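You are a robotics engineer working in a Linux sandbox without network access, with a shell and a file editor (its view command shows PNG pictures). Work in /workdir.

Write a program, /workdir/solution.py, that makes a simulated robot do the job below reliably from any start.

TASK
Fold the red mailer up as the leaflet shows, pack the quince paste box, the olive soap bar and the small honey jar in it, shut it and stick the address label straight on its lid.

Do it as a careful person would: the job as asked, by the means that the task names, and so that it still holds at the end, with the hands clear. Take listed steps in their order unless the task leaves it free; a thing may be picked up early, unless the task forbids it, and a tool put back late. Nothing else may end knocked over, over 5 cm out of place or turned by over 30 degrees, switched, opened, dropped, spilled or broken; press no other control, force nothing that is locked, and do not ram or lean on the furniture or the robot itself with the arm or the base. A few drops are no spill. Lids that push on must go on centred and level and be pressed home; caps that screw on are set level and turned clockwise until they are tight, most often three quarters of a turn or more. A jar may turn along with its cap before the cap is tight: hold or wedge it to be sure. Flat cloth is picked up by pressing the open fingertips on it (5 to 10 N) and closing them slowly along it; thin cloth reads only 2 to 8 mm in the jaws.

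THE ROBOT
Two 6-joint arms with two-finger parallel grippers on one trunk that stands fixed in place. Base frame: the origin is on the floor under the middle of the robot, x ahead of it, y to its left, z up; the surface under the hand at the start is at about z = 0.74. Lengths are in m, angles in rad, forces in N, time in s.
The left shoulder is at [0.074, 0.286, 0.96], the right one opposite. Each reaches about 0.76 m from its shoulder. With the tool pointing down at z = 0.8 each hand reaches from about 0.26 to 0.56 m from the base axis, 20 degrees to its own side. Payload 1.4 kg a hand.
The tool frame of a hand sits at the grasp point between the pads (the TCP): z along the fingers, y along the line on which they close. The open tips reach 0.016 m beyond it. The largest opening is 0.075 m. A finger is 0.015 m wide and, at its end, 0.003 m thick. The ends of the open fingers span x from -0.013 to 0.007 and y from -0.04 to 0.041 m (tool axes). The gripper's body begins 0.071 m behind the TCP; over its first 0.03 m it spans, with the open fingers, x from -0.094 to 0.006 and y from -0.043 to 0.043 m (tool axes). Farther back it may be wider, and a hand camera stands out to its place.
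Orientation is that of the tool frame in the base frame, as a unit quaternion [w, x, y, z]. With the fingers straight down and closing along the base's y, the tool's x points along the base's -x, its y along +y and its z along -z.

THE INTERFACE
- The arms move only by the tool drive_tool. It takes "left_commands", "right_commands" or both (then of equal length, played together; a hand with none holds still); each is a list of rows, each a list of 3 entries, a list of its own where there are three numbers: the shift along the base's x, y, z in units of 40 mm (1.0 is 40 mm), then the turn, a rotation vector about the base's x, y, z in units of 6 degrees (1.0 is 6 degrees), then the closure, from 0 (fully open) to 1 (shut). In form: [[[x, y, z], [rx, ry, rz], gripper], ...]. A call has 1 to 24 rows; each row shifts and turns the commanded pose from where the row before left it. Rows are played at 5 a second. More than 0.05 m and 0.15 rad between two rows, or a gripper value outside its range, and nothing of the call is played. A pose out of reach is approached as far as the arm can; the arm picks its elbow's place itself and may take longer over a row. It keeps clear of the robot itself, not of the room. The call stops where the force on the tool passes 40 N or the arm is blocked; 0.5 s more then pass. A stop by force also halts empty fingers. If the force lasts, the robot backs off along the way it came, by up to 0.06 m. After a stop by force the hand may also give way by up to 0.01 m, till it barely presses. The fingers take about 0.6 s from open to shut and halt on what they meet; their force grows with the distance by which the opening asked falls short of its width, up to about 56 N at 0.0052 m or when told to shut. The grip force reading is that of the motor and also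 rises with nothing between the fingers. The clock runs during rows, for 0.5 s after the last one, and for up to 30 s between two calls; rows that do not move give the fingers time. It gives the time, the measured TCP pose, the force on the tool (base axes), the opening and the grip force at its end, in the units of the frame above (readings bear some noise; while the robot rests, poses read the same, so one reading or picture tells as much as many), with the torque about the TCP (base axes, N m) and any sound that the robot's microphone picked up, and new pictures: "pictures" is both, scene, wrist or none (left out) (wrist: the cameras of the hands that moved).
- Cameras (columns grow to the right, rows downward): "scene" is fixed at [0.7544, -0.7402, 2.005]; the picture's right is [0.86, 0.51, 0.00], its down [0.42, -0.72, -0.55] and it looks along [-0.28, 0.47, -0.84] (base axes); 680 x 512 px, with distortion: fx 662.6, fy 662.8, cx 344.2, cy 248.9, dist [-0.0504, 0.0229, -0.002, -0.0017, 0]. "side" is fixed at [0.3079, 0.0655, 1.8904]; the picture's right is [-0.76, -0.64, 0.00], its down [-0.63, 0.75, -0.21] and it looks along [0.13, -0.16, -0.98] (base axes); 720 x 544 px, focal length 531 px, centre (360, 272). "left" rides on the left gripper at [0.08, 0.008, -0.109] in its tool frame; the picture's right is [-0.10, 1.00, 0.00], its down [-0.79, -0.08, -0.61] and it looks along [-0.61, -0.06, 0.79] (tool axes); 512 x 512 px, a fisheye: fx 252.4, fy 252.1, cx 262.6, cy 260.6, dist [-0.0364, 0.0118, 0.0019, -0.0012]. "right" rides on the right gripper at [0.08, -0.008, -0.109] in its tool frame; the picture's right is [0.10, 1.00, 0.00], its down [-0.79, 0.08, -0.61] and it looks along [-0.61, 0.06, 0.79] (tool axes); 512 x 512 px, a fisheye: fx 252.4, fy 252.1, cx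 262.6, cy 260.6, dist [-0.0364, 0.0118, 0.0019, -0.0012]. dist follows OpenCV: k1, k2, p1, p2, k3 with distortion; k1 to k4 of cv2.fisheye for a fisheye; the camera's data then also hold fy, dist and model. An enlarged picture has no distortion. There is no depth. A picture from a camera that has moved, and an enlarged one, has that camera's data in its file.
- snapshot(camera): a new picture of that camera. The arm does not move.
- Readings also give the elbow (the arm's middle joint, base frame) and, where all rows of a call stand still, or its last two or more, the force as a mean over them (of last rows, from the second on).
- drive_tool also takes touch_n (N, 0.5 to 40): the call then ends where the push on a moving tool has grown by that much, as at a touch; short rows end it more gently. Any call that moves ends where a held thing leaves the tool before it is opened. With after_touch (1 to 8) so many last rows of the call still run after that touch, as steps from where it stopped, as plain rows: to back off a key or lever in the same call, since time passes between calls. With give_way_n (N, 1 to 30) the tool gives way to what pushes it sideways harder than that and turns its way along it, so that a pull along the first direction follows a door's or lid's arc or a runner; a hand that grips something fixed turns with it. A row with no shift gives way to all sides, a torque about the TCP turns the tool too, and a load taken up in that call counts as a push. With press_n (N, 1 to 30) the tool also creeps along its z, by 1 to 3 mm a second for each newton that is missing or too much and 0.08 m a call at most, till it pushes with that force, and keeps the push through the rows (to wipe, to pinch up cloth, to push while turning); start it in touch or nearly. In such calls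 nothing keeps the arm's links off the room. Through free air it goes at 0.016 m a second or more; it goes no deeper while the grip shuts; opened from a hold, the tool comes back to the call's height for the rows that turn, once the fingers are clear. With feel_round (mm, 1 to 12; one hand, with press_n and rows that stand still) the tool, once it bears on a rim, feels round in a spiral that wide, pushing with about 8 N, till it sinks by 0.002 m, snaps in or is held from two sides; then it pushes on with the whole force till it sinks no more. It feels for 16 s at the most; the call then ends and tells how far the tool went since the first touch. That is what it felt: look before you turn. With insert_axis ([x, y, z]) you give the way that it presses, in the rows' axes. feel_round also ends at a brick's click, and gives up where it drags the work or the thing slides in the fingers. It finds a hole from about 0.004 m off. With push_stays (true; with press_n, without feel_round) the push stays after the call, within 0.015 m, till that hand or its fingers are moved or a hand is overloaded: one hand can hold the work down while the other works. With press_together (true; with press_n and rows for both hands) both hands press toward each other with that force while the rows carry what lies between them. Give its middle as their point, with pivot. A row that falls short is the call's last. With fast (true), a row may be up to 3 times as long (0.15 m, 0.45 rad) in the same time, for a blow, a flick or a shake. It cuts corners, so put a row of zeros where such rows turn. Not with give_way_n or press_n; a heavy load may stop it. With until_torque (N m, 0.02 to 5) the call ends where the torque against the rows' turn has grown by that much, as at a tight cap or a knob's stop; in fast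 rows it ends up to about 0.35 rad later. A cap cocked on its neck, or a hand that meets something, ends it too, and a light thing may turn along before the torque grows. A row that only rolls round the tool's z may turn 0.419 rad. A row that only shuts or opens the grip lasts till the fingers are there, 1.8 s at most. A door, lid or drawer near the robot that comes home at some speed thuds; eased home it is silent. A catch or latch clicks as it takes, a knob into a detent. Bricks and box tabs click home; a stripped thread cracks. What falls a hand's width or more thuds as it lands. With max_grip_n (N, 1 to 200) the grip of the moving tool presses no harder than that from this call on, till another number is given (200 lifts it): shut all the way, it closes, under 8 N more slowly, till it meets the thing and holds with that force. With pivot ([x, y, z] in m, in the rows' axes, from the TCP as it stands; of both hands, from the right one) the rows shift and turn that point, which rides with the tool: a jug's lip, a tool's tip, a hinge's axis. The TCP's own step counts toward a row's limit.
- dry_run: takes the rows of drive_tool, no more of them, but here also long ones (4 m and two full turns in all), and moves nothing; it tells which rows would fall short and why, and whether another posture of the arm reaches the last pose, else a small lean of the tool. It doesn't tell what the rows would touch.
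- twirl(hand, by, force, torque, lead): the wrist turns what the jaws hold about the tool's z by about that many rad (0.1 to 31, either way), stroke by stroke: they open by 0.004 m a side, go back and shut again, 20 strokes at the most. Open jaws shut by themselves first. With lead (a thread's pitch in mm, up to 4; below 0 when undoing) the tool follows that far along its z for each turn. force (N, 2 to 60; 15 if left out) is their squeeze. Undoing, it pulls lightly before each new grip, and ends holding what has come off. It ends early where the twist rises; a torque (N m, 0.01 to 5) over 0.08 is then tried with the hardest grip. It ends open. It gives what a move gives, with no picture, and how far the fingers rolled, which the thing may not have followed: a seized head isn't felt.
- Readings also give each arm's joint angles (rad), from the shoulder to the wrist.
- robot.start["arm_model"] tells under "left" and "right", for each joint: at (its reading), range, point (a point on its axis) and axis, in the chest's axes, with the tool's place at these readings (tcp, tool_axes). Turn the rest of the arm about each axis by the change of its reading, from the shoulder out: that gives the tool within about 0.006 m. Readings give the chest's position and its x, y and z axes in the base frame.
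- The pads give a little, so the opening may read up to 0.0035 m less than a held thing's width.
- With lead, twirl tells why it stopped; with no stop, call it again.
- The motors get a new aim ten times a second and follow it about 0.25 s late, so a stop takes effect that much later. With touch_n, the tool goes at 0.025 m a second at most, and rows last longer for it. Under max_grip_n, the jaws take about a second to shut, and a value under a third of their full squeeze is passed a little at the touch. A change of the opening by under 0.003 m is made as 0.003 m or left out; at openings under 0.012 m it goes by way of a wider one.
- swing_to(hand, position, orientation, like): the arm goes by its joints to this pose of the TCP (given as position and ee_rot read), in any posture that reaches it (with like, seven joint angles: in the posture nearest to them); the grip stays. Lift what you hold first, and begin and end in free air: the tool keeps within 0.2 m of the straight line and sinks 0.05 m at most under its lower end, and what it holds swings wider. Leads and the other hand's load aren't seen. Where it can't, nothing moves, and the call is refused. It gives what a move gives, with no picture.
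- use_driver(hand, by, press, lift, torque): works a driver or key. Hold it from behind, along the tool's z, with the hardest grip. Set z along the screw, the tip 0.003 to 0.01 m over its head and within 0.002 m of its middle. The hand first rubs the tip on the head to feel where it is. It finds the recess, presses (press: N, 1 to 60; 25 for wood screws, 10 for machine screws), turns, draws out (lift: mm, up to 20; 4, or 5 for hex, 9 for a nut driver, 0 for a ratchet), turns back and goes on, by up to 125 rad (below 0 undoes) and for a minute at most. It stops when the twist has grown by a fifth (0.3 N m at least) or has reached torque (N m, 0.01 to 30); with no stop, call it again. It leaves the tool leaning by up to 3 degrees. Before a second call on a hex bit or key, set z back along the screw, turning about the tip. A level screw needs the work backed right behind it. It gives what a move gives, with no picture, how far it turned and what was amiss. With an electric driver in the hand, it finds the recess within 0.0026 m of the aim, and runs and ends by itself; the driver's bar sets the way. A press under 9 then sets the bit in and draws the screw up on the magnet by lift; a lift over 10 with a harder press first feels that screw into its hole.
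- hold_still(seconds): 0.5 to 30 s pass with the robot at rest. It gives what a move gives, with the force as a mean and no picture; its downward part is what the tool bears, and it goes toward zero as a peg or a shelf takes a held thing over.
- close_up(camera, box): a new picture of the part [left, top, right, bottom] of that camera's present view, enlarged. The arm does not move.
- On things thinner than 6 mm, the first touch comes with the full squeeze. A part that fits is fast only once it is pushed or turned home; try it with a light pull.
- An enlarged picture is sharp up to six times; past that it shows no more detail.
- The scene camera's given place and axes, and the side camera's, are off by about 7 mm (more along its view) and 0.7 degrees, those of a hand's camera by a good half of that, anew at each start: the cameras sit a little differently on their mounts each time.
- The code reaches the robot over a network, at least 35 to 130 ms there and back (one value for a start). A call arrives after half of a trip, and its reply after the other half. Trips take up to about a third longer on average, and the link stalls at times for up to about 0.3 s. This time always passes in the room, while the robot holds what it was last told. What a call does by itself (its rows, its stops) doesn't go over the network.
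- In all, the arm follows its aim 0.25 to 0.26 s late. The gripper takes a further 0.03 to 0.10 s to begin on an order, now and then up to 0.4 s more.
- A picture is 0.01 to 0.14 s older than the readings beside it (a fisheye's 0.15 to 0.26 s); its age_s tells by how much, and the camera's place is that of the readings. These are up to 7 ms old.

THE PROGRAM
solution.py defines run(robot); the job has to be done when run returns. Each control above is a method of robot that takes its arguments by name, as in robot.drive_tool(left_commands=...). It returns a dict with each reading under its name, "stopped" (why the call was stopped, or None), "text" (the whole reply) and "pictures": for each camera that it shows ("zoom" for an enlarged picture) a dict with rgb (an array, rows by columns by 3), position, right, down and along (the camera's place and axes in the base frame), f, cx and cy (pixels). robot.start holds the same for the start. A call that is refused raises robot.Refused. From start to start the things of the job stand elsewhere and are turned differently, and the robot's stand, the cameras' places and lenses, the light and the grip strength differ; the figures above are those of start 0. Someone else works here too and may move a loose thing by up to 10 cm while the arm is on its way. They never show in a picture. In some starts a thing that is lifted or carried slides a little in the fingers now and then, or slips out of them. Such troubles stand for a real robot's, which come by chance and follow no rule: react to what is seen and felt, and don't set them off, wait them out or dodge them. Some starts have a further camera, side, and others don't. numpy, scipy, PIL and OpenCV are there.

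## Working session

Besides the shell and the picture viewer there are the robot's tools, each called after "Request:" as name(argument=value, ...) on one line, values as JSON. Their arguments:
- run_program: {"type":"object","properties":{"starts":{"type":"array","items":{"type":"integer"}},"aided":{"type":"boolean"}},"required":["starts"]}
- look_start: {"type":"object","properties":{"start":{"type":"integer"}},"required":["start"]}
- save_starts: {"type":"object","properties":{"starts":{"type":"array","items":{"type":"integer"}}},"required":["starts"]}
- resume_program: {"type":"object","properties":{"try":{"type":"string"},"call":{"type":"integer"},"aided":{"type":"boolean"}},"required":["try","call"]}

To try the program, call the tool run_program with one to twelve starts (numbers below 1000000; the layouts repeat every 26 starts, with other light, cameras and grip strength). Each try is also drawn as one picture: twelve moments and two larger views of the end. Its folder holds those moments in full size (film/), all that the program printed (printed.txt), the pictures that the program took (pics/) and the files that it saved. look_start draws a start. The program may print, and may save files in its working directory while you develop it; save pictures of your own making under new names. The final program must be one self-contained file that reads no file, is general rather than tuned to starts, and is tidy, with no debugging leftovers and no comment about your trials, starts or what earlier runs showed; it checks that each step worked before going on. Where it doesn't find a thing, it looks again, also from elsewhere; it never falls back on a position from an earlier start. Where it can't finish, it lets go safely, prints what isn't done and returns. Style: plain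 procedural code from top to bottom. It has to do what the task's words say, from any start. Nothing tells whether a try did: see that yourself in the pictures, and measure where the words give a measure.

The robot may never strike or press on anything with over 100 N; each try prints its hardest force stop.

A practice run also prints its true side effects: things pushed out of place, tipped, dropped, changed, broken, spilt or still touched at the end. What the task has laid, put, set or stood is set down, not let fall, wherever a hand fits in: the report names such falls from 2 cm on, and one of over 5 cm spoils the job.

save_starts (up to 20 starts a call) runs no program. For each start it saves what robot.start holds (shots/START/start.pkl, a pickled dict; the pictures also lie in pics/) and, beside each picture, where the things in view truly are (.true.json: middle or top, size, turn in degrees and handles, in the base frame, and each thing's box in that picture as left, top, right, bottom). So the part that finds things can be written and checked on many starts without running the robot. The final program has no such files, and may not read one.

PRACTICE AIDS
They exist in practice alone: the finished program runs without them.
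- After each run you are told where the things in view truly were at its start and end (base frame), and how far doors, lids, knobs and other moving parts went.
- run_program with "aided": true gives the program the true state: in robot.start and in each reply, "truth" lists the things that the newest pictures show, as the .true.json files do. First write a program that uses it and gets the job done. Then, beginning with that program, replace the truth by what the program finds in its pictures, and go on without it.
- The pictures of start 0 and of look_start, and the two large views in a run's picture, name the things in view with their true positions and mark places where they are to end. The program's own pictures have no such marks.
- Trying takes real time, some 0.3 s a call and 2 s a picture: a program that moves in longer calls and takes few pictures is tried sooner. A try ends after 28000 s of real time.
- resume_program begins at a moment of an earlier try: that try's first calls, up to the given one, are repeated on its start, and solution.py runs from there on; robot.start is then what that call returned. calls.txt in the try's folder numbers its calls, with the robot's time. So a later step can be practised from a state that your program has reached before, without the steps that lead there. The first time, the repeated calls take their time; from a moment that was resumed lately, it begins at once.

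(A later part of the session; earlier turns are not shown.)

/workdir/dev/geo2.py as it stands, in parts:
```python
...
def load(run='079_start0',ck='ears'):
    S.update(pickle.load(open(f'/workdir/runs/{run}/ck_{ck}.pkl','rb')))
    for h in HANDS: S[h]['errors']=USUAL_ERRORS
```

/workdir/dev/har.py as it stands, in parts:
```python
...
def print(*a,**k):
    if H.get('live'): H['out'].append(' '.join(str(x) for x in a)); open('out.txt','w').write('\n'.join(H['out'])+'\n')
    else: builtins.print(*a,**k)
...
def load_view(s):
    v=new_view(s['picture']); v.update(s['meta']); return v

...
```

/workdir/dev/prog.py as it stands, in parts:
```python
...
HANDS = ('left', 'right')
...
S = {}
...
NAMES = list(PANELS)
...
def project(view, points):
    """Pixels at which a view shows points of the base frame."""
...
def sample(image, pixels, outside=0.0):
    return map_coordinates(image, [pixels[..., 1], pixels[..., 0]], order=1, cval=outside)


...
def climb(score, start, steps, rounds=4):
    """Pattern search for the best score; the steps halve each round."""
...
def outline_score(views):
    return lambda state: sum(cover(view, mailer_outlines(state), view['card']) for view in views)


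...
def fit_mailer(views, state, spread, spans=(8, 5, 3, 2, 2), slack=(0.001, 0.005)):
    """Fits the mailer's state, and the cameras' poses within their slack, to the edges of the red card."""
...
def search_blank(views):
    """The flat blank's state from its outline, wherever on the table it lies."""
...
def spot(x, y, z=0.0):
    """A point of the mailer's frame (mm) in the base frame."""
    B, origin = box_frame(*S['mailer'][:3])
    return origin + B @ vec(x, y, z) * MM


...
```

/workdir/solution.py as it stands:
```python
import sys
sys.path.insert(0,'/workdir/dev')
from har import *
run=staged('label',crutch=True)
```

```bash
cd /workdir; cat src/f_shut.py src/g_label.py
```

```text
# ---------------------------------------------------------------- packing

def slot_of(name):
    x, y, yaw = GOODS[name]['slot']
    return vec(*spot(x, y)[:2], S['mailer'][2] + yaw)


def look_inside(name):
    """Notes whether a thing lies in the box, looking from one side and if need be from another."""
    for attitude in held(0, 10), held(40, 15, 10), held(70, 25):
        if name not in S['packed']:
            travel('left', at_side('left', 120, -40, 170), held(0, 10), 0)
            go_to({'left': gaze(spot(0, -20), attitude, 0.28)}, rest=2)
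            if seek(photograph('left'), name, spot(0, 0), 0.085, 3) is not None:
                S['packed'].append(name)
    stow('left')


def pack(name):
    """Carries a thing in from the side, under the height of the lid, and sets it down in its slot."""
    hand, (x, y, _) = THINGS[name]['hand'], GOODS[name]['slot']
    if name not in S['things']:
        look_inside(name)
        return name in S['packed'] or find(name)
    lean = pick_up(name, [GOODS[name]['lean']])
    if lean is None:
        park(name)
        return stow(hand)
    del S['things'][name]
    over = lambda p, height, opening=0: grasp_point(name, vec(*p[:2], slot_of(name)[2]), lean, height, opening)
    gate, rim = at_side(hand, 225, -35, 0), spot(x, min(y, 0) - 10)
    follow({hand: [way_point(tip(hand) + 0.075 * Z)]}, rest=0, carrying=True)
    follow({hand: route(hand, over(gate, 105)) + [over(rim, 105)]}, speed=0.15, rest=0, carrying=True)
    if not holds(name):
        raise Balked(f'the {name} has slipped')
    follow({hand: [over(slot_of(name), 63), over(slot_of(name), 33)]}, speed=0.08, rest=0, carrying=True)
    set_down(name, slot_of(name), lean, 3)
    follow({hand: [over(rim, 105, 55), over(gate, 105, 55)]}, speed=0.15, rest=0)
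    observe()


# ---------------------------------------------------------------- shutting the lid
# gape is the lid's angle from shut.

HINGE = vec(0, 62.5, 64.5)


def gape():
    return 180 - angle('back') - angle('lid')


def lid_axes(gape):
    """The way along the lid from its hinge, and its inner normal."""
    return vec(0, *heading(180 - gape)), vec(0, *heading(270 - gape))


def wing_axes(gape, wing, up, out):
    """A point of a wing, so far from the lid's hinge and from its own crease; the ways along and out from the crease; its normal."""
    (along, inner), (c, s) = lid_axes(gape), heading(wing)
    return HINGE + 87 * X + up * along + out * (c * X + s * inner), along, c * X + s * inner, c * inner - s * X


def on_rim(hand, s, z, press=0.0):
    return way_point(at_side(hand, s, -28, z), mirrored(hand, 0, 18, 55), closure(40), -press * Z, corner(18) + OUT[hand] * 0.02 * Y)


def let_go_of_rim():
    hand, S['holder'] = S['holder'], None
    if hand:
        follow({hand: [on_rim(hand, 83, 61), on_rim(hand, 100, 85), on_rim(hand, 170, 110)]}, speed=0.15, rest=0)
        stow(hand)


def hold_rim(hand):
    """Holds the box down with the open jaws astride a side wall."""
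    if S['holder'] != hand:
        if S['holder']:
            let_go_of_rim()
            observe()
        go_to({hand: on_rim(hand, 150, 110)})
        follow({hand: [on_rim(hand, 90, 95), on_rim(hand, 86, 66), on_rim(hand, 82, 60), on_rim(hand, 82, 60, 16)]}, speed=0.1)
        S['holder'] = hand
        observe({'lid': angle('lid')})


def on_wing(hand, gape, wing, opening, back=0.0, moment=0.0):
    """The jaws on both faces of a wing, or drawn back from there."""
    p, along, out, normal = wing_axes(gape, wing, 82, 38)
    axis = heading(50) @ (along, out)
    R = tool_axes(side_way(hand, -axis), side_way(hand, normal))
    R = R @ about(Z, 180 * (R[:, 0] @ side_way(hand, out) < 0))
    return way_point(at_side(hand, *p + back * axis), R, closure(opening), 0 * Z,
                     twist=moment * cross(side_way(hand, out), side_way(hand, normal)))


def pinch(hand, open_point, shut_point):
    follow({hand: [open_point]}, speed=0.1)
    follow({hand: [shut_point]}, rest=3)
    if not 0.001 < width(hand) < 0.007:
        raise Balked('the flap is not in the fingers')


def crease_wing(hand):
    hold_rim(OTHER[hand])
    now = gape(), angle(hand + ' wing')
    go_to({hand: on_wing(hand, *now, 55, 50)})
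    pinch(hand, on_wing(hand, *now, 55), on_wing(hand, *now, 0))
    follow({hand: [on_wing(hand, 88, wing, 0, 0, 0.2) for wing in (15, 30, 50, 70, 90, 110, 122, 130) if wing > now[1]]},
           speed=0.18, rest=15)
    follow({hand: [on_wing(hand, 88, wing, 0) for wing in (110, 90, 74)]}, speed=0.18, rest=0)
    follow({hand: [on_wing(hand, 88, 72, 30), on_wing(hand, 88, 70, 30, 50), on_wing(hand, 88, 55, 30, 70)]}, speed=0.15, rest=0)
    observe({hand + ' wing': 72, 'lid': -5})


def on_tuck(gape, tuck, opening, back=0.0, moment=0.0, press=0.0):
    """The right hand's jaws on both faces of the tuck flap, or drawn back from there."""
    out, normal = lid_axes(gape - tuck)
    axis = heading(38) @ (out, X)
    R = tool_axes(way(*-axis), way(*normal))
    R = R @ about(Z, 180 * (R[:, 0] @ way(*heading(-52) @ (out, X)) > 0))
    return way_point(spot(*HINGE + 119.7 * lid_axes(gape)[0] + 36 * out + 15 * X + back * axis), R, closure(opening), -press * Z,
                     twist=moment * way(1, 0))


def crease_tuck():
    """Bends the tuck flap far over, then brings the lid forward by it."""
    hold_rim('left')
    now = gape(), angle('tuck')
    go_to({'right': on_tuck(*now, 55, 50)})
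    pinch('right', on_tuck(*now, 55), on_tuck(*now, 0))
    follow({'right': [on_tuck(gape, tuck, 0, moment=0.25) for gape, tuck in ((98, 25), (101, 45), (105, 68), (110, 90), (116, 110))
                      if tuck > now[1]]}, speed=0.15, rest=15)
    follow({'right': [on_tuck(100, 80, 0), on_tuck(88, 62, 0)]}, speed=0.15, rest=0)
    let_go_of_rim()
    follow({'right': [on_tuck(78, 60, 0, press=2), on_tuck(66, 58, 0, press=4)]}, rest=12)
    follow({'right': [on_tuck(77, 60, 0), on_tuck(78, 60, 40), on_tuck(78, 60, 40, 70)]}, speed=0.15, rest=0)
    stow('right')
    observe({'tuck': 60, 'lid': 7})


def astride_wing(hand, gape, wing, push=0.0, press=0.0, off=0.0, up=0.0):
    """The open jaws astride the edge between lid and wing: one finger on the lid, the other on the wing."""
    (c, s), (u, v) = heading(np.interp(gape, (25, 80), (10, 60))), heading(np.interp(gape, (40, 80), (44, 55)))
    (p, along, _, normal), inner = wing_axes(gape, wing, 85, 39 * v), lid_axes(gape)[1]
    R = tool_axes(side_way(hand, -c * (v * X - u * inner) - s * along), side_way(hand, u * X + v * inner))
    R = R @ about(Z, 180 * (R[:, 0] @ side_way(hand, along) < 0))
    return way_point(at_side(hand, *p - 1.5 * normal + off * X - up * inner), R, closure(40), side_way(hand, press * inner - push * X),
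                     TIP + np.sign(R[:, 1] @ side_way(hand, X)) * 0.02 * Y)


def enter_wings():
    """Both hands squeeze the wings in and bring the lid down till they are well inside the side walls."""
    both = lambda *steps: {hand: [astride_wing(hand, *step) for step in steps] for hand in HANDS}
    start = gape()
    go_to({hand: astride_wing(hand, start, 74, off=45, up=8) for hand in HANDS})
    follow(both((start, 74, 0, 0, 8, 8), (start, 74, 0, 0.3, 2)), speed=0.08)
    follow(both((start, 96, 2.5, 0.5)), speed=0.06, rest=3)
    follow(both(*[(gape, 96, 2.5, 1.5) for gape in np.linspace(start, 45, 4)[1:]]), speed=0.06, rest=3)
    follow(both((35, 96, 2.5, 2), (24, 94, 2.5, 2.5)), speed=0.06, rest=3)
    follow(both((24, 90, 0, 2.5)), rest=25)
    follow(both((35, 90, 0, 0, 5, 5), (40, 90, 0, 0, 45, 40)), speed=0.1, rest=0)
    S['mailer'][:2] += way(0, -0.02)[:2]
    stow(*HANDS)
    observe({'lid': 38, 'left wing': 87, 'right wing': 87})


def behind_box(y=70, z=52, push=0.0, x=10):
    return way_point(spot(x, y, z), held(180, 50, 5), 1, way(0, -push), corner(38))


def astride_tuck(gape, tuck, out, opening, off=0.0, push=0.0, x=-8):
    """One finger on the tuck flap, pushing toward the lid's hinge, the other over the lid."""
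    along, normal = lid_axes(gape - tuck)
    p = HINGE + 119.7 * lid_axes(gape)[0] + out * along - (2 + off) * normal + x * X
    return way_point(spot(*p), held(0, 28, 30), closure(opening), way(*push * unit(HINGE + x * X - p)), corner(28) - opening / 2 * MM * Y)


def on_lid(gape, opening, roll, press=0.0, up=0.0):
    along, inner = lid_axes(gape)
    return way_point(spot(*HINGE + 92 * along - (1.5 + up) * inner - 8 * X), held(0, 28, roll), closure(opening), way(*press * inner),
                     corner(28) + opening / 2 * MM * Y)


def shut_lid():
    """With the right hand behind the box, the left steers the tuck flap in behind the front wall and presses the lid home."""
    start, tuck, lag = gape(), angle('tuck'), 0 * Z
    go_to({'right': behind_box(100, 100, x=150)})
    follow({'right': [behind_box(90, 70), behind_box(80), behind_box(71)]}, speed=0.1)
    go_to({'left': astride_tuck(start, tuck, 36, 48, 40, x=-140)})
    follow({'left': [astride_tuck(start, tuck, 36, 48, 35), astride_tuck(start, tuck, 36, 48, 8)]})
    stop, origin = behind_box(), S['mailer'][:2].copy()
    for *shape, push in ((start - 4, 66, 37, 48, 0.5), (43, 78, 37, 46, 1.5), (40, 90, 36, 44, 2.5), (38, 101, 35, 41, 3),
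                         (35, 111, 33, 38, 3.5), (33, 114, 32, 36, 3.5), (26, 114, 32, 36, 3.5), (20, 113, 32, 36, 3.5),
                         (16, 112, 32, 36, 3.5)):
        point = astride_tuck(*shape, push=push)
        follow({'left': [{**point, 'p': point['p'] + lag}], 'right': [{**stop, 'push': way(0, -push)}]}, speed=0.06)
        lag = np.clip(lag - 0.7 * (tip('left', point['at']) - point['p']), -0.02, 0.02)
        S['mailer'][:2] = origin + (tip('right', stop['at']) - stop['p']) @ way(0, 1) * way(0, 1)[:2]
    follow({'left': [on_lid(16, 40, 20, 2), on_lid(15, 52, 3, 2.5)], 'right': [behind_box(), behind_box(85)]}, speed=0.06)
    follow({'left': [on_lid(8, 60, 3, 4)], 'right': [behind_box(95, 90)]}, speed=0.06)
    follow({'left': [on_lid(0, 70, 3, 6), on_lid(0, 70, 3, 14)]}, speed=0.06, rest=25)
    follow({'left': [on_lid(0, 70, 3), on_lid(0, 70, 3, 0, 70)], 'right': [behind_box(100, 130, x=100)]}, speed=0.1, rest=0)
    stow(*HANDS)
    observe({'lid': 90, 'tuck': 88})


# ---------------------------------------------------------------- the label
# The right hand takes it by its near end; flip tells on which side of the fingers the camera is then.

LID_TOP, NIP, LAYING_PITCH = 66, 27, 32


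def on_label(middle, yaw, flip, pitch, along=-NIP, up=0.0, opening=0.0, back=0.0):
    """The jaws over and under a level label, so many mm along it and up from its middle."""
    R = down(yaw, 90 - pitch) @ about(Z, 90 * flip)
    return way_point(middle + (vec(*along * heading(yaw), up) - back * R[:, 2]) * MM, R, closure(opening), 0 * Z)


def choose_label_grip(place):
    """The flip and the pitch with which the label is best reached."""
    options = []
    for flip in -1, 1:
        for pitch in range(15, 71, 5):
            points = [on_label(top_of(LABEL, place), place[2], flip, pitch, *step) for step in ((-NIP, 0, 0, 35), (), (-15, 80))]
            room = min(margin('right', point['p'], point['R']) for point in points)
            if room > 1:
                options.append((2 * min(room, 10) - abs(pitch - 30) - 3 * flip, flip, pitch))
    if not options:
        raise Trouble('the label cannot be reached')
    return max(options)[1:]


def labelling_place(flip):
    return vec(0.435, S['stages']['shut'][1], -88 if flip < 0 else -52)


def lies_for_label(flip):
    off = S['mailer'][:3] - labelling_place(flip)
    return np.linalg.norm(off[:2]) < 0.022 and abs(wrap(off[2])) < 9


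def beside_box(hand, s, z, push=0.0):
    return way_point(at_side(hand, s, 0, z), mirrored(hand, 0, 28, 33), 1, side_way(hand, (-push, 0, 0)))


def shove(place):
    """Takes the shut box between both hands and slides it to a place."""
    both = lambda *steps: {hand: [beside_box(hand, *step) for step in steps] for hand in HANDS}
    go_to({hand: beside_box(hand, 135, 100) for hand in HANDS})
    follow(both((120, 35)))
    settle(*HANDS, within=0.002)
    follow(both((103, 35), (103, 35, 4)), speed=0.06)
    start, paths = S['mailer'][:3].copy(), {hand: [] for hand in HANDS}
    for share in np.linspace(0, 1, 9)[1:]:
        S['mailer'][:3] = start + share * vec(*(place - start)[:2], wrap(place[2] - start[2]))
        for hand in HANDS:
            paths[hand].append(beside_box(hand, 103, 35, 4))
    follow(paths, speed=0.08, rest=2)
    follow(both((103, 35), (122, 40), (135, 110)), rest=0)
    observe()


def fit_label(view, outline, starts, steps, hidden=False):
    """Fits the values of an outline to the label's white, part of which the hand may hide. None if it is not there."""
    layer = likeness(view, LABEL, outline(starts[0]).mean(0))
    layer[hidden & (view['hand'] > 0) & (layer < 0)] = 0
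    values, worth = max((climb(lambda values: cover(view, [outline(values)], layer), start, steps) for start in starts),
                        key=lambda result: result[1])
    if worth < 0.55 * cover(view, [outline(values)], np.ones_like(layer)):
        return None
    blue = cv2.morphologyEx(view['rgb'][..., 2], cv2.MORPH_CLOSE, np.ones((5, 5)))

    def contrast(values):
        corners = outline(values)
        pixels = project(view, np.linspace(corners, np.roll(corners, -1, 0), 12)[1:-1])
        normals = np.gradient(pixels, axis=0)[..., ::-1] * (1, -1)
        normals *= np.sign(((pixels - pixels.mean((0, 1))) * normals).sum()) / np.linalg.norm(normals, axis=-1, keepdims=True)
        return (sample(blue, pixels - 1.2 * normals) - sample(blue, pixels + 1.2 * normals)).sum()

    return climb(contrast, values, steps / 2)[0]


def take_label(flip, pitch):
    """Measures the label from close by, pinches the end that overhangs the feeder, and peels it off."""
    middle, yaw, opening = top_of(LABEL, S['things'][LABEL]), S['things'][LABEL][2], np.interp(pitch, (25, 60), (32, 44))
    at = lambda *step: on_label(middle, yaw, flip, pitch, *step)
    go_to({'right': at(-NIP, 45, opening, 35)})
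    follow({'right': [at(-NIP, 15, opening, 35)]}, speed=0.08, rest=2)
    view = photograph('right')
    axes = tool_axes(middle - view['p'], Z) * MM
    off = fit_label(view, lambda off: middle + axes @ off[:3] + oblong(85, 60) * MM @ about(Z, yaw + off[3]).T, [np.zeros(4)],
                    vec(3, 3, 5, 3))
    if off is None or np.abs(off).max() > 20:
        raise Balked('the label has moved')
    middle, yaw = middle + axes @ off[:3], yaw + off[3]
    for back in 25, 0:
        follow({'right': [at(-NIP, 2, opening, back)]}, speed=0.06)
        settle('right', within=0.002, tries=2)
    follow({'right': [at(-NIP, 2)]}, rest=4, max_grip_n=20)
    S.update(carried=LABEL, taken=(at(-NIP, 2), flip))
    follow({'right': [at(-24, 20), at(-14, 40), at(-14, 90)]}, speed=0.04, carrying=True)


def over_lid(x, y, z, opening=42, roll=0.0):
    return way_point(spot(x, y, LID_TOP + z), held(0, 25, roll), closure(opening), 0 * Z, corner(25))


def look_at_lid():
    go_to({'left': gaze(spot(0, 15, LID_TOP), held(50, 20, -10), 0.24)}, rest=2)
    return photograph('left')


def label_offset(yaw):
    """How the label lies in the fingers: along and across (mm) and turned, from where it should. None if it is not there."""
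    tilt = about(Z, yaw) @ about(Y, LAYING_PITCH + 6)
    outline = lambda off: tip('right') + (oblong(85, 60) @ about(Z, off[2]).T + vec(NIP + off[0], off[1], 0)) * MM @ tilt.T
    return fit_label(look_at_lid(), outline, [vec(0, 0, turned) for turned in (0, -25, 25)], vec(4, 4, 6), True)


def lay_label(flip):
    """Lowers the label on the lid, far end first; the left hand pins it while the right draws out from under it."""
    off, yaw = np.zeros(3), S['mailer'][2] + 90
    pin = lambda x, y, z: over_lid(x, y, z, 0, -27 if flip > 0 else -3)

    def at(*step):
        middle = spot(0, 0, LID_TOP) - about(Z, yaw - off[2]) @ vec(*off[:2], 0) * MM
        return on_label(middle, yaw - off[2], flip, LAYING_PITCH, *step)

    go_to({'right': at(-17, 100)}, carrying=True)
    for _ in range(3):
        follow({'right': [at(-17, 60)]}, carrying=True)
        settle('right')
        before, off = off, label_offset(yaw - off[2])
        if off is None:
            S['carried'] = None
            raise Balked('the label is not in the fingers')
        if np.abs(off - before).max() < 2.5:
            break
    go_to({'left': pin(-110, 70, 90)})
    for step in (-17, 52), (-17, 42), (-23, 25), (-28, 10), (-28, 5):
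        follow({'right': [at(*step)]}, speed=0.04)
        if step[1] > 50:
            settle('right')
    S['things'].pop(LABEL, None)
    follow({'left': [pin(0, 24, 40), pin(0, 24, 20)]})
    settle('left', within=0.002)
    follow({'left': touch_down(spot(0, 24, LID_TOP), 8, corner(25))[1:]}, rest=3)
    follow({'right': [at(-28, 8, 8)]}, rest=2, max_grip_n=200)
    S['carried'] = None
    follow({'right': [at(-50, 10, 8), at(-60, 30, 8), at(-62, 70, 8)]}, speed=0.04, rest=0)
    follow({'left': [pin(0, 24, 0), pin(0, 24, 25)]}, rest=0)
    stow('right')


def press_label():
    """Dabs the label down all over with the open fingertips, and sees where it sticks."""
    for x, y in (0, 10), (0, -10), (-19, -12), (-19, 12), (19, 12), (19, -12):
        follow({'left': [over_lid(x, y, 15)]}, rest=0)
        follow({'left': touch_down(spot(x, y, LID_TOP), 12, corner(25))[2:]}, rest=3)
        follow({'left': [over_lid(x, y, 0), over_lid(x, y, 15)]}, rest=0)
    follow({'left': [over_lid(0, 0, 80)]}, rest=0)
    observe({'lid': 90})
    S['stuck'] = seek(look_at_lid(), LABEL, spot(0, 0), 0.06, LID_TOP - THINGS[LABEL]['levels'][0])
    stow('left')


def put_label_on():
    if LABEL in S['things'] and not S['carried']:
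        flip, pitch = choose_label_grip(find(LABEL))
        stow('right')
        if not lies_for_label(flip):
            return shove(labelling_place(flip))
        take_label(flip, pitch)
    if S['carried']:
        lay_label(S['taken'][1])
    else:
        go_to({'left': over_lid(0, 0, 80)})
    press_label()
```

```bash
cd /workdir; cat dev/har.py dev/sm.py dev/lg.py dev/mt.py dev/ed.py; cat build.py
```

```text
"""dev harness around prog.py"""
import pickle,time,sys,functools,traceback,glob,os,builtins
import numpy as np, cv2
import prog as P
from prog import *
np.set_printoptions(precision=1,suppress=True,linewidth=220)
SHORT=dict(zip(['front','back','left front ear','right front ear','left back ear','right back ear','left outer','left top','left inner','right outer','right top','right inner','lid','left wing','right wing','tuck'],'F B lf rf lb rb LO LT LI RO RT RI lid lw rw tk'.split()))
TRUE=dict(zip(SHORT,['front wall','back wall','left front ear','right front ear','left back ear','right back ear','left outer wall','left wall top','left inner wall','right outer wall','right wall top','right inner wall','lid','left lid wing','right lid wing','tuck flap']))
H={'shots':[],'log':[],'out':[]}
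def print(*a,**k):
    if H.get('live'): H['out'].append(' '.join(str(x) for x in a)); open('out.txt','w').write('\n'.join(H['out'])+'\n')
    else: builtins.print(*a,**k)
class Spy:
    def __init__(s,robot,n0=0): s._r=robot; s.n=n0; s.start=robot.start; s.Refused=robot.Refused; s.truth={}; s.t0=time.time(); s.note(robot.start)
    def note(s,r):
        for t in r.pop('truth',[]): s.truth[t['name'].replace('red mailer ','')]=dict(t,n=s.n)
    def __getattr__(s,k):
        f=getattr(s._r,k)
        def g(**a):
            r=f(**a); s.n+=1; s.note(r)
            if k=='snapshot': H['picture']=r['pictures'][a['camera']]
            if r.get('stopped'): print('  !! call',s.n,where(),r['stopped'][11:75],[r[h+'_ft_force'] for h in HANDS] if 'limit' in r['stopped'] else '')
            for line in r.get('text','').split('\n'):
                if 'out of reach' in line and k!='dry_run': print('  !! call',s.n,where(),line[:200])
                elif k in('drive_tool','hold_still') and not line.startswith(('left','right','chest','time','stopped','stops so')) and line.strip(): print('  ~~ call',s.n,where(),line[:100])
            if k=='drive_tool': H['log'].append((s.n,where(),r['time_s'],{h:(true_chain(S[h],np.array(r[h+'_joint angles'])[JOINTS])[0]-aimed(h)[0],r[h+'_gripper_width']) for h in HANDS},true_text(),r.get('left_joint angles'),r.get('right_joint angles'),{h:dict({k:np.copy(S[h][k]) for k in('aim','sent','way','trim','push','errors')},force=r[h+'_ft_force'],rows=a.get(h+'_commands')) for h in HANDS},r.get('stopped')))
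            return r
        return g
PLUMB={'g','send','follow','move','go_to','travel','settle','photograph','wrapped','<listcomp>','<dictcomp>','where','attempt','take_up_pose','<lambda>','shot'}
def where():
    fr=[f for f in traceback.extract_stack() if f.filename.endswith(('prog.py','solution.py')) and f.name not in PLUMB]
    return f'{fr[-1].name}:{fr[-1].lineno}' if fr else ''
def true_state():
    T=S['robot'].truth; m=T.get('red mailer'); x=np.full(19,np.nan)
    if not m: return x
    x[:3]=*m['centre'][:2],m['yaw']
    for k,v in TRUE.items():
        if v in T and T[v]['n']>=m['n']-1: x[SLOT[k]]=T[v]['now']
    return x
def angle_text(x): return ' '.join(f'{v}={x[SLOT[k]]:.0f}' for k,v in SHORT.items() if abs(x[SLOT[k]])>.5)
def true_text():
    x=true_state(); return '' if np.isnan(x[0]) else f'[{x[0]*1000:.0f} {x[1]*1000:.0f} {x[2]:.0f}] '+angle_text(x)
def ck(name):
    d={k:v for k,v in S.items() if k!='robot'}; d['n']=S['robot'].n; d['gauge']=H.get('gauge')
    d['stage']=name; pickle.dump(d,open(f'ck_{name}.pkl','wb')); print(f'== ck {name} call {d["n"]} t={S["reading"].get("time_s")} real={time.time()-S["robot"].t0:.0f}',flush=True)
def hook(name,after):
    f=getattr(P,name)
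    @functools.wraps(f)
    def wrapped(*a,**k):
        r=f(*a,**k); after(r,*a,**k); return r
    setattr(P,name,wrapped)
def keep(view,camera):
    H['shots'].append(dict(n=S['robot'].n,tag=where(),camera=camera,picture=H['picture'],meta={k:view[k] for k in('arm','q','way','mount','p','R') if k in view},truth=dict(S['robot'].truth),true=true_state(),belief=S.get('mailer',np.zeros(19)).copy(),arm={k:np.copy(S[camera][k]) for k in('aim','trim','way','sent','errors')} if camera in HANDS else None))
hook('photograph',keep)
def main(f,resume=None):
    def run(robot):
        H['shots'].clear(); H['log'].clear()
        if resume:
            d=pickle.load(open(resume,'rb')); S.clear(); S.update(d); H['gauge']=d.get('gauge'); S['robot']=Spy(robot,d['n'])
            if 'left_position' in robot.start: S['reading']={**S['reading'],**robot.start}
        else: P.begin(Spy(robot))
        try: f(S['robot'])
        except Exception as e: print(''.join(traceback.format_tb(e.__traceback__)[-3:]),repr(e))
        finally:
            pickle.dump(H['shots'],open('shots.pkl','wb')); pickle.dump(H['log'],open('log.pkl','wb')); ck('z')
    return run
def load_view(s):
    v=new_view(s['picture']); v.update(s['meta']); return v

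def to_belief(x):
    b,t=H['gauge']; dy=wrap(b[2]-t[2]); x=x.copy(); x[:2]=b[:2]+(about(Z,dy)@vec(*(x[:2]-t[:2]),0))[:2]; x[2]+=dy; return x
def caller():
    return '/'.join(f.name for f in traceback.extract_stack() if f.filename.endswith('prog.py') and f.name not in PLUMB|{'persist','carry_out','observe','measure_mailer'})[-40:]
def measured(fit,views,state,slots,wide=False):
    H['shots'][-1]['asked']=(len(views),state.copy(),list(slots),wide)
    t=true_state(); s=f'{S["robot"].n} {caller().split("/",1)[-1]} n{fit["fitting"]} {fit["share"]:.2f}'
    if np.isnan(t[0]) or H.get('gauge') is None: return print(s,f'<{fit["state"][0]*1000:.0f} {fit["state"][1]*1000:.0f} {fit["state"][2]:.0f}>',angle_text(fit['state']))
    t=to_belief(t); e=fit['state']-t; e[2]=wrap(e[2])
    print(s,f'e({e[0]*1000:.0f} {e[1]*1000:.0f} {e[2]:.1f})',' '.join(f'{v}{e[SLOT[k]]:+.0f}' for k,v in SHORT.items() if abs(e[SLOT[k]])>3.5),short_true())
    if H.get('crutch'):
        bad=np.abs(e)>np.r_[.008,.008,3,[7]*16]
        if bad.any() or fit['share']<=.55: print('   crutch'); fit['state']=np.where(np.isnan(t),state,t); fit['state'][2]=state[2]+wrap(t[2]-state[2]); fit['share']=1; fit['fitting']=200
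def short_true():
    x=true_state(); old=H.get('last',np.zeros(19)); ch=np.abs(x-old)>1.5; H['last']=np.where(ch,x,old)
    return f'[{x[0]*1000:.0f} {x[1]*1000:.0f} {x[2]:.0f}] '+' '.join(f'{v}={x[SLOT[k]]:.0f}' for k,v in SHORT.items() if ch[SLOT[k]])
hook('measure_mailer',measured)
def found(place,name):
    t=S['robot'].truth.get(name); s=f'{S["robot"].n} found {name[:6]} {place*[1000,1000,1]}'
    if t and H.get('gauge') is not None:
        e=place-to_belief(vec(*t['centre'][:2],t['yaw']+90*(name==LABEL))); s+=f' e({e[0]*1000:.0f} {e[1]*1000:.0f} {wrap(e[2],180)*(name!=JAR):.1f})'
    print(s)
hook('find',found)
def gauge(r,*a):
    t=true_state()
    if not np.isnan(t[0]): H['gauge']=S['mailer'][:3].copy(),t[:3]; print('gauge',(H['gauge'][0]-t[:3])*[1000,1000,1])
hook('calibrate',gauge)
def balk(s,*a): print('  balk',S['robot'].n,where(),*a); Exception.__init__(s,*a)
P.Balked.__init__=balk
hook('lift_edge',lambda r,*a:r or print('  edge missed'))
STAGES=[('cal',lambda:P.calibrate(9))]+[(k,lambda f=f:P.carry_out(getattr(P,f))) for k,f in dict(clear='clear_the_table',walls='raise_walls',ears='turn_in_ears',sides='lock_sides',packed='pack_goods',shut='shut_box',label='stick_label').items()]
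DEFAULTS=dict(stuck=None,carried=None)
def lab():
    t=S['robot'].truth.get('address label'); return f"label {(np.array(t['centre'])*1000).round()} y{t['yaw']} t{t['tilt']} z{t['foot_top_z']} n{t['n']}" if t else ''
hook('fit_label',lambda r,*a:print(S['robot'].n,'offset',r,lab()))
hook('take_label',lambda r,*a:print(S['robot'].n,'took',a,width('right'),lab()))
hook('press_label',lambda r,*a:print(S['robot'].n,'stuck',S['stuck'] if S['stuck'] is None else S['stuck']*[1000,1000,1],lab(),true_text()[:16]))
def staged(until='label',crutch=False,extra=None,at=None):
    def run(robot):
        H.update(shots=[],log=[],out=[],live=True,crutch=crutch,gauge=None); names=[k for k,_ in STAGES]; first=0
        if robot.start.get('time_s',0)>0:
            for f in ['/workdir/runs/'+at+'.pkl'] if at else sorted(glob.glob('/workdir/runs/*/ck_*.pkl'),reverse=True)[:600]:
                d=pickle.load(open(f,'rb'))
                if at: break
                if d.get('stage') in names and all(d['reading'].get(k)==robot.start.get(k) for k in('time_s','left_joint angles','right_joint angles')): break
            else: builtins.print('no checkpoint',robot.start.get('time_s')); return
            S.clear(); S.update(DEFAULTS); S.update(d); H['gauge']=d['gauge']; S['robot']=Spy(robot,d['n']); S['reading']={**S['reading'],**robot.start}; first=names.index(d['stage'])+1; print('resumed',f)
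        else: P.begin(Spy(robot))
        try:
            for k,f in STAGES[first:names.index(until)+1]: f(); ck(k)
            if extra: extra()
            builtins.print('done',until)
        except Exception as e:
            print('>'.join(f'{f.name}:{f.lineno}' for f in traceback.extract_tb(e.__traceback__)[2:]),repr(e)); builtins.print(repr(e))
        finally:
            pickle.dump(H['shots'],open('shots.pkl','wb')); pickle.dump(H['log'],open('log.pkl','wb')); ck('z')
    return run
def zoom(p,half,name,camera='scene'):
    v=new_view(S['robot'].start['pictures'][camera]) if 'scene_view' not in H and camera in S['robot'].start.get('pictures',{}) else H.get('scene_view') or photograph(camera)
    H['scene_view']=v; c=project(v,p); h=half*v['f']/np.linalg.norm(p-v['p'])
    r=S['robot'].close_up(camera=camera,box=[int(c[0]-h),int(c[1]-h),int(c[0]+h),int(c[1]+h)]); cv2.imwrite(name+'.png',r['pictures']['zoom']['rgb'][:,:,::-1])
def shot(camera,name): cv2.imwrite(name+'.png',S['robot'].snapshot(camera=camera)['pictures'][camera]['rgb'][:,:,::-1])
"""sm.py RUNPREFIX...: notable lines"""
import sys,glob,re
for a in sys.argv[1:]:
  for d in sorted(glob.glob(f'/workdir/runs/{a}*')):
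    try: L=open(d+'/out.txt').read().split('\n')
    except FileNotFoundError: print(d,'no out'); continue
    print('#####',d.split('/')[-1],' '.join(f"{m[1]}@{m[2]}" for l in L for m in [re.match(r'== ck (\w+) call (\d+)',l)] if m))
    for i,l in enumerate(L):
        if l.strip()=='crutch': print('  CR',L[i-1][:150])
        elif re.search(r'balk|!!|Trouble|Error|Refused|missed|stuck|offset|took',l) or '~~' in l and 'click' not in l: print('  ',l.strip()[:150].replace('; the commanded p',''))
    from collections import Counter
    c=Counter(re.match(r'\d+ (\S+) n\d+',l)[1].split('/')[-1] for l in L if re.match(r'\d+ (\S+) n\d+',l)); c.update('f:'+l.split()[2][:3] for l in L if ' found ' in l)
    print('  ',' '.join(f'{k[:12]}:{v}' for k,v in c.items()))
"""lg.py run first last [keys]: tips in the true box frame and true angles, call by call"""
import sys,pickle,re; sys.path.insert(0,'/workdir/dev')
from har import *
run=sys.argv[1]; C=pickle.load(open(f'/workdir/runs/{run}/ck_z.pkl','rb')); S.update(C); H['gauge']=C['gauge']; keys=sys.argv[4].split(',') if len(sys.argv)>4 else None; old={}; oq={}
for l in pickle.load(open(f'/workdir/runs/{run}/log.pkl','rb')):
    if int(sys.argv[2])<=l[0]<=int(sys.argv[3]):
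        m=re.match(r'\[(.*)\] ?(.*)',l[4]); x=vec(*map(float,m[1].split()))*[MM,MM,1]; B,o=box_frame(*to_belief(x)); s=''
        for h,q in zip(HANDS,l[5:7]):
            p,R=true_chain(S[h],np.array(q)[JOINTS])[:2]; t=B.T@(p+R@TIP-o)*1000
            if t[2]<170 and np.abs(t-oq.get(h,1e3)).max()>1.5:
                oq[h]=t; s+=f' {h[0]}({t[0]:.0f} {t[1]:.0f} {t[2]:.0f})'
                if l[3]: e=B.T@l[3][h][0]*1000; s+=f'e({e[0]:.0f} {e[1]:.0f} {e[2]:.0f})w{l[3][h][1]*1000:.0f}'
        A=dict(a.split('=') for a in m[2].split()); A['box']=m[1]
        print(l[0],l[1].split(':')[0][:10]+s,' '.join(f'{k}={v}' for k,v in A.items() if v!='nan' and old.get(k)!=v and (not keys or k in keys))); old.update({k:v for k,v in A.items() if v!='nan'})
import sys,glob
from PIL import Image
fs=[f for a in sys.argv[2:] for f in sorted(glob.glob('/workdir/runs/'+a+'.png'))]; n=min(4,len(fs)); s=int(sys.argv[1])
im=Image.new('RGB',(n*s,(len(fs)+n-1)//n*s))
for i,f in enumerate(fs): im.paste(Image.open(f).convert('RGB').resize((s,s),Image.LANCZOS),((i%n)*s,(i//n)*s))
im.save('/tmp/m.png'); print([f.split('/')[-1] for f in fs])
def sub(f,a,b,n=1):
    f='/workdir/'+f; s=open(f).read(); assert s.count(a)>=1,(f,a); assert n==0 or s.count(a)==1,('many',f,a); open(f,'w').write(s.replace(a,b))
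def cut(f,a,b,new):
    """replace from the start of a up to (not including) b"""
    f='/workdir/'+f; s=open(f).read(); i=s.index(a); j=s.index(b,i+1) if b else len(s); open(f,'w').write(s[:i]+new+s[j:])
import glob
open('/workdir/dev/prog.py','w').write(''.join(open(f).read() for f in sorted(glob.glob('/workdir/src/*.py'))))
```

```bash
cd /workdir; cat runs/089_start1/out.txt | cut -c1-200 | tail; cat > /tmp/c1.py <<'E'
import sys,pickle; sys.path.insert(0,'/workdir/dev')
from har import *
run=sys.argv[1]
C=pickle.load(open(f'/workdir/runs/{run}/ck_z.pkl','rb')); S.update(C)
sh=pickle.load(open(f'/workdir/runs/{run}/shots.pkl','rb'))
for s in sh[:int(sys.argv[2])]:
    v=load_view(s); S['mailer']=s['belief'].copy()
    if s['camera']=='scene':
        st=search_blank([v]); fit=fit_mailer([v],st,0*st,(12,8,5,3,2,2),(0.02,0.05)); print(s['n'],'scene',st[:3]*[1000,1000,1],fit['fitting'],round(fit['share'],2),s['true'][:3]*[1000,1000,1]); continue
    steps = np.r_[0.02, 0.02, 4, np.zeros(len(NAMES) - 1)]
    state = climb(outline_score([v]), S['mailer'], steps)[0]
    fit = fit_mailer([v], state, 0 * state, (14, 9, 5, 3, 2, 2), (0.02, 0.1))
    print(s['n'],s['camera'],s['tag'],state[:3]*[1000,1000,1],fit['fitting'],round(fit['share'],2))
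E
python3 /tmp/c1.py 089_start1 22
```

```text
wrapped:50>calibrate:859 Trouble('the arms could not be calibrated on the blank')
== ck z call 129 t=273.3 real=271
2 scene [387.1 105.8 269. ] 232 0.9 [394.  96. -92.]
4 left calibrate:844 [382.1  93.3 269.5] 191 0.91
6 left calibrate:844 [389.6 103.3 269. ] 199 0.84
8 left calibrate:844 [387.1  98.3 268. ] 230 0.86
10 left calibrate:844 [387.1  85.8 269. ] 194 0.85
12 left calibrate:844 [392.1  83.3 269. ] 201 0.87
14 left calibrate:844 [397.1  90.8 269. ] 230 0.9
17 left calibrate:844 [389.6  98.3 268.5] 236 0.91
19 left calibrate:844 [392.1  95.8 269.5] 179 0.85
22 left calibrate:844 [387.1  98.3 268. ] 203 0.93
25 right calibrate:844 [382.1  85.8 267. ] 80 0.56
27 right calibrate:844 [367.1  93.3 272.5] 93 0.4
29 right calibrate:844 [394.6 153.3 267. ] 60 0.25
31 right calibrate:844 [392.1  80.8 268. ] 91 0.42
33 right calibrate:844 [427.1 158.3 271. ] 4 0.02
36 right calibrate:844 [392.1 100.8 267. ] 91 0.36
38 right calibrate:844 [414.6  85.8 263. ] 77 0.32
40 right calibrate:844 [407.1  45.8 273. ] 104 0.42
42 right calibrate:844 [369.6  93.3 272.5] 103 0.51
45 scene [387.1 105.8 269. ] 231 0.9 [394.  96. -92.]
47 left calibrate:844 [382.1  93.3 269.5] 191 0.91
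49 left calibrate:844 [387.1 103.3 268.5] 203 0.86
```

```bash
cd /workdir; cat > /tmp/c2.py <<'E'
import sys,pickle; sys.path.insert(0,'/workdir/dev')
from har import *
sh=pickle.load(open(f'/workdir/runs/{sys.argv[1]}/shots.pkl','rb'))
rows=[]
for n in map(int,sys.argv[2:]):
    s=[s for s in sh if s['n']==n][0]; v=load_view(s)
    rows.append(np.vstack([s['picture']['rgb'][:512,:512,::-1],cv2.cvtColor(np.clip(v['red'][:512,:512]*500+50,0,255).astype('u1'),cv2.COLOR_GRAY2BGR),cv2.cvtColor(np.clip(v['card'][:512,:512]*127+127,0,255).astype('u1'),cv2.COLOR_GRAY2BGR)]))
cv2.imwrite('/tmp/m.png',cv2.resize(np.hstack(rows),None,fx=.6,fy=.6,interpolation=cv2.INTER_AREA))
E
python3 /tmp/c2.py 089_start1 2 8 25 31
```

```text
(no output)
```

View /tmp/m.png

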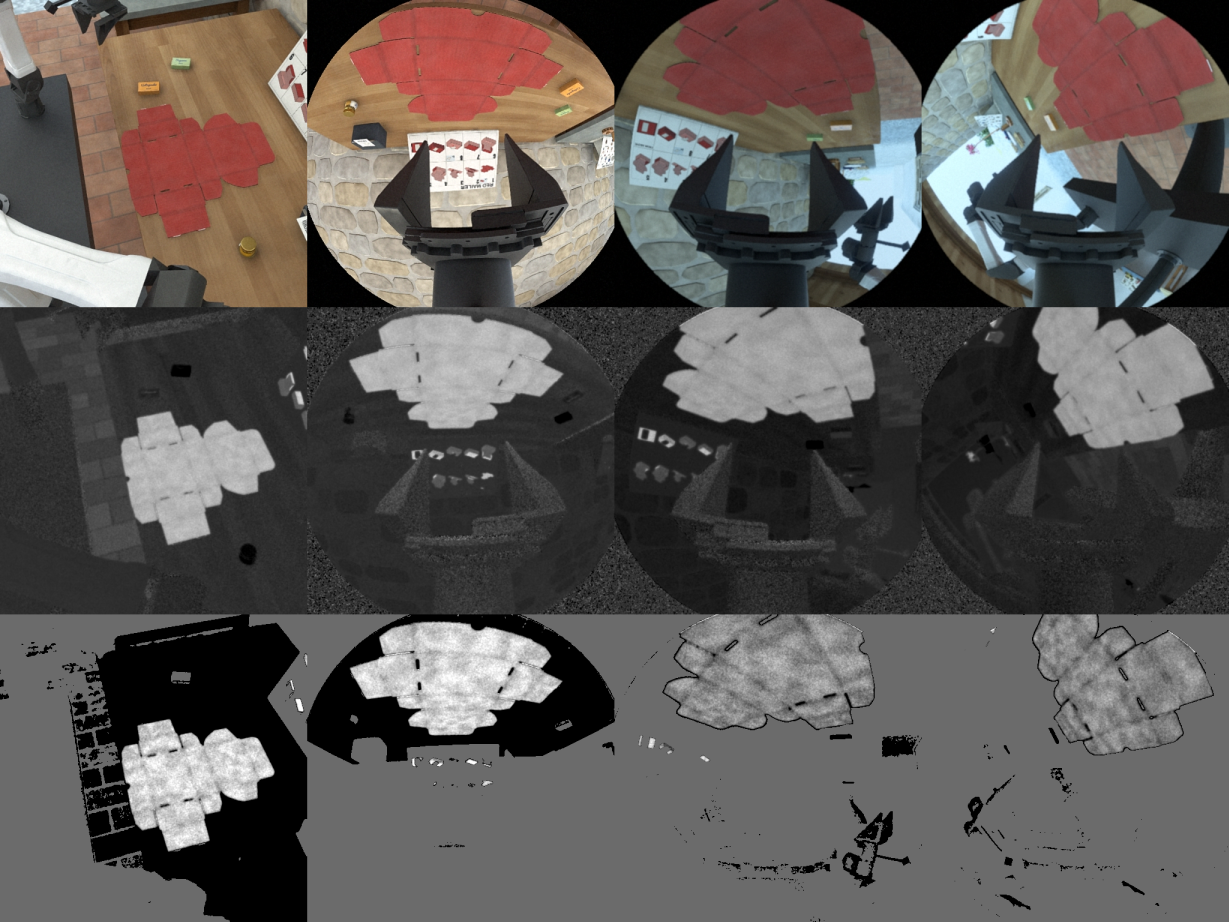

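```bash
cd /workdir; cat > /tmp/c3.py <<'E'
import sys,pickle,glob,json; sys.path.insert(0,'/workdir/dev')
from har import *
np.set_printoptions(precision=2)
def cols(v,st):
    pts=np.array([spot(x,y,3) for x in range(-80,81,20) for y in range(-100,230,20)])
    px=project(v,pts); ok=sample(v['red'],px)>0.15
    ring=np.array([spot(x,y,0) for x,y in [(s*190,y) for s in(-1,1) for y in range(100,300,20)]+[(s*200,-100) for s in(-1,1)]+[(x,330) for x in range(-150,151,30)]])
    ring=ring[ring[:,0]>0.34]; pt=project(v,ring); okt=(sample(v['rgb'][...,0],pt)>40)&(sample(v['red'],pt)<0.15)
    c=np.array([np.median(sample(v['rgb'][...,i],px[ok])) for i in range(3)]); t=np.array([np.median(sample(v['rgb'][...,i],pt[okt])) for i in range(3)])
    f=lambda c:np.r_[-np.diff(np.log(c+6)),c.mean()/100]
    return np.r_[f(c),f(t),np.median(sample(v['red'],px[ok]))]
seen=set()
for d in sorted(glob.glob('runs/0[6-8]*_start*'),reverse=True):
    k=d.split('start')[1]
    if k in seen: continue
    try: sh=pickle.load(open(d+'/shots.pkl','rb'))
    except Exception: continue
    sh=[s for s in sh if s['tag'].startswith('calibrate')][:18]
    if len(sh)<10: continue
    seen.add(k)
    for h in HANDS:
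        A=[]
        for s in sh:
            if s['camera']==h: S['mailer']=s['belief']; A.append(cols(load_view(s),None))
        A=np.array(A); print(k,h[0],np.nanmedian(A,0),'sd',np.nanstd(A,0)[[0,1,3,4]])
E
python3 /tmp/c3.py 2>/dev/null
```

```text
6 l [0.92 0.13 0.84 0.36 0.37 0.96 0.3 ] sd [0.   0.   0.01 0.01]
6 r [0.92 0.12 0.84 0.35 0.36 0.96 0.31] sd [0.01 0.   0.01 0.01]
4 l [0.88 0.11 0.97 0.34 0.35 1.06 0.29] sd [0.01 0.   0.03 0.01]
4 r [0.87 0.09 0.9  0.31 0.33 0.98 0.29] sd [0.01 0.   0.01 0.01]
3 l [0.9  0.17 0.92 0.34 0.43 1.03 0.29] sd [0.01 0.   0.01 0.01]
3 r [0.91 0.16 0.9  0.35 0.41 1.05 0.3 ] sd [0.01 0.   0.01 0.01]
14 l [0.84 0.13 1.07 0.27 0.37 1.3  0.27] sd [0.   0.   0.02 0.03]
14 r [0.88 0.14 1.01 0.3  0.37 1.17 0.29] sd [0.01 0.   0.01 0.02]
11 l [0.89 0.09 0.81 0.31 0.34 0.9  0.29] sd [0.01 0.   0.01 0.02]
11 r [0.89 0.1  0.69 0.29 0.3  0.82 0.29] sd [0.01 0.   0.04 0.07]
1 l [0.8  0.09 1.12 0.24 0.35 1.3  0.26] sd [0.01 0.   0.02 0.01]
1 r [ 0.61 -0.    1.    0.06  0.26  1.16  0.21] sd [0.01 0.   0.01 0.01]
9 l [0.89 0.1  0.77 0.33 0.34 0.86 0.29] sd [0.01 0.   0.02 0.02]
9 r [0.91 0.13 0.66 0.34 0.36 0.76 0.29] sd [0.01 0.   0.01 0.02]
12 l [0.84 0.13 1.04 0.28 0.36 1.21 0.28] sd [0.01 0.   0.05 0.02]
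12 r [0.85 0.11 0.92 0.27 0.34 1.09 0.28] sd [0.   0.   0.06 0.12]
0 l [0.89 0.13 0.95 0.34 0.39 0.99 0.29] sd [0.01 0.   0.01 0.02]
0 r [0.94 0.15 0.95 0.39 0.4  1.08 0.31] sd [0.01 0.   0.03 0.02]
2 l [0.85 0.1  0.93 0.28 0.34 1.11 0.28] sd [0.   0.   0.01 0.03]
2 r [0.86 0.1  0.92 0.29 0.34 1.1  0.29] sd [0.01 0.   0.01 0.02]
16 l [0.83 0.07 0.99 0.27 0.31 1.21 0.28] sd [0.01 0.   0.02 0.02]
16 r [0.81 0.03 0.86 0.25 0.28 1.   0.28] sd [0.01 0.   0.01 0.02]
13 l [0.82 0.06 0.74 0.25 0.31 0.86 0.27] sd [0.   0.   0.01 0.01]
13 r [0.82 0.07 0.85 0.26 0.31 1.   0.27] sd [0.01 0.   0.01 0.01]
```

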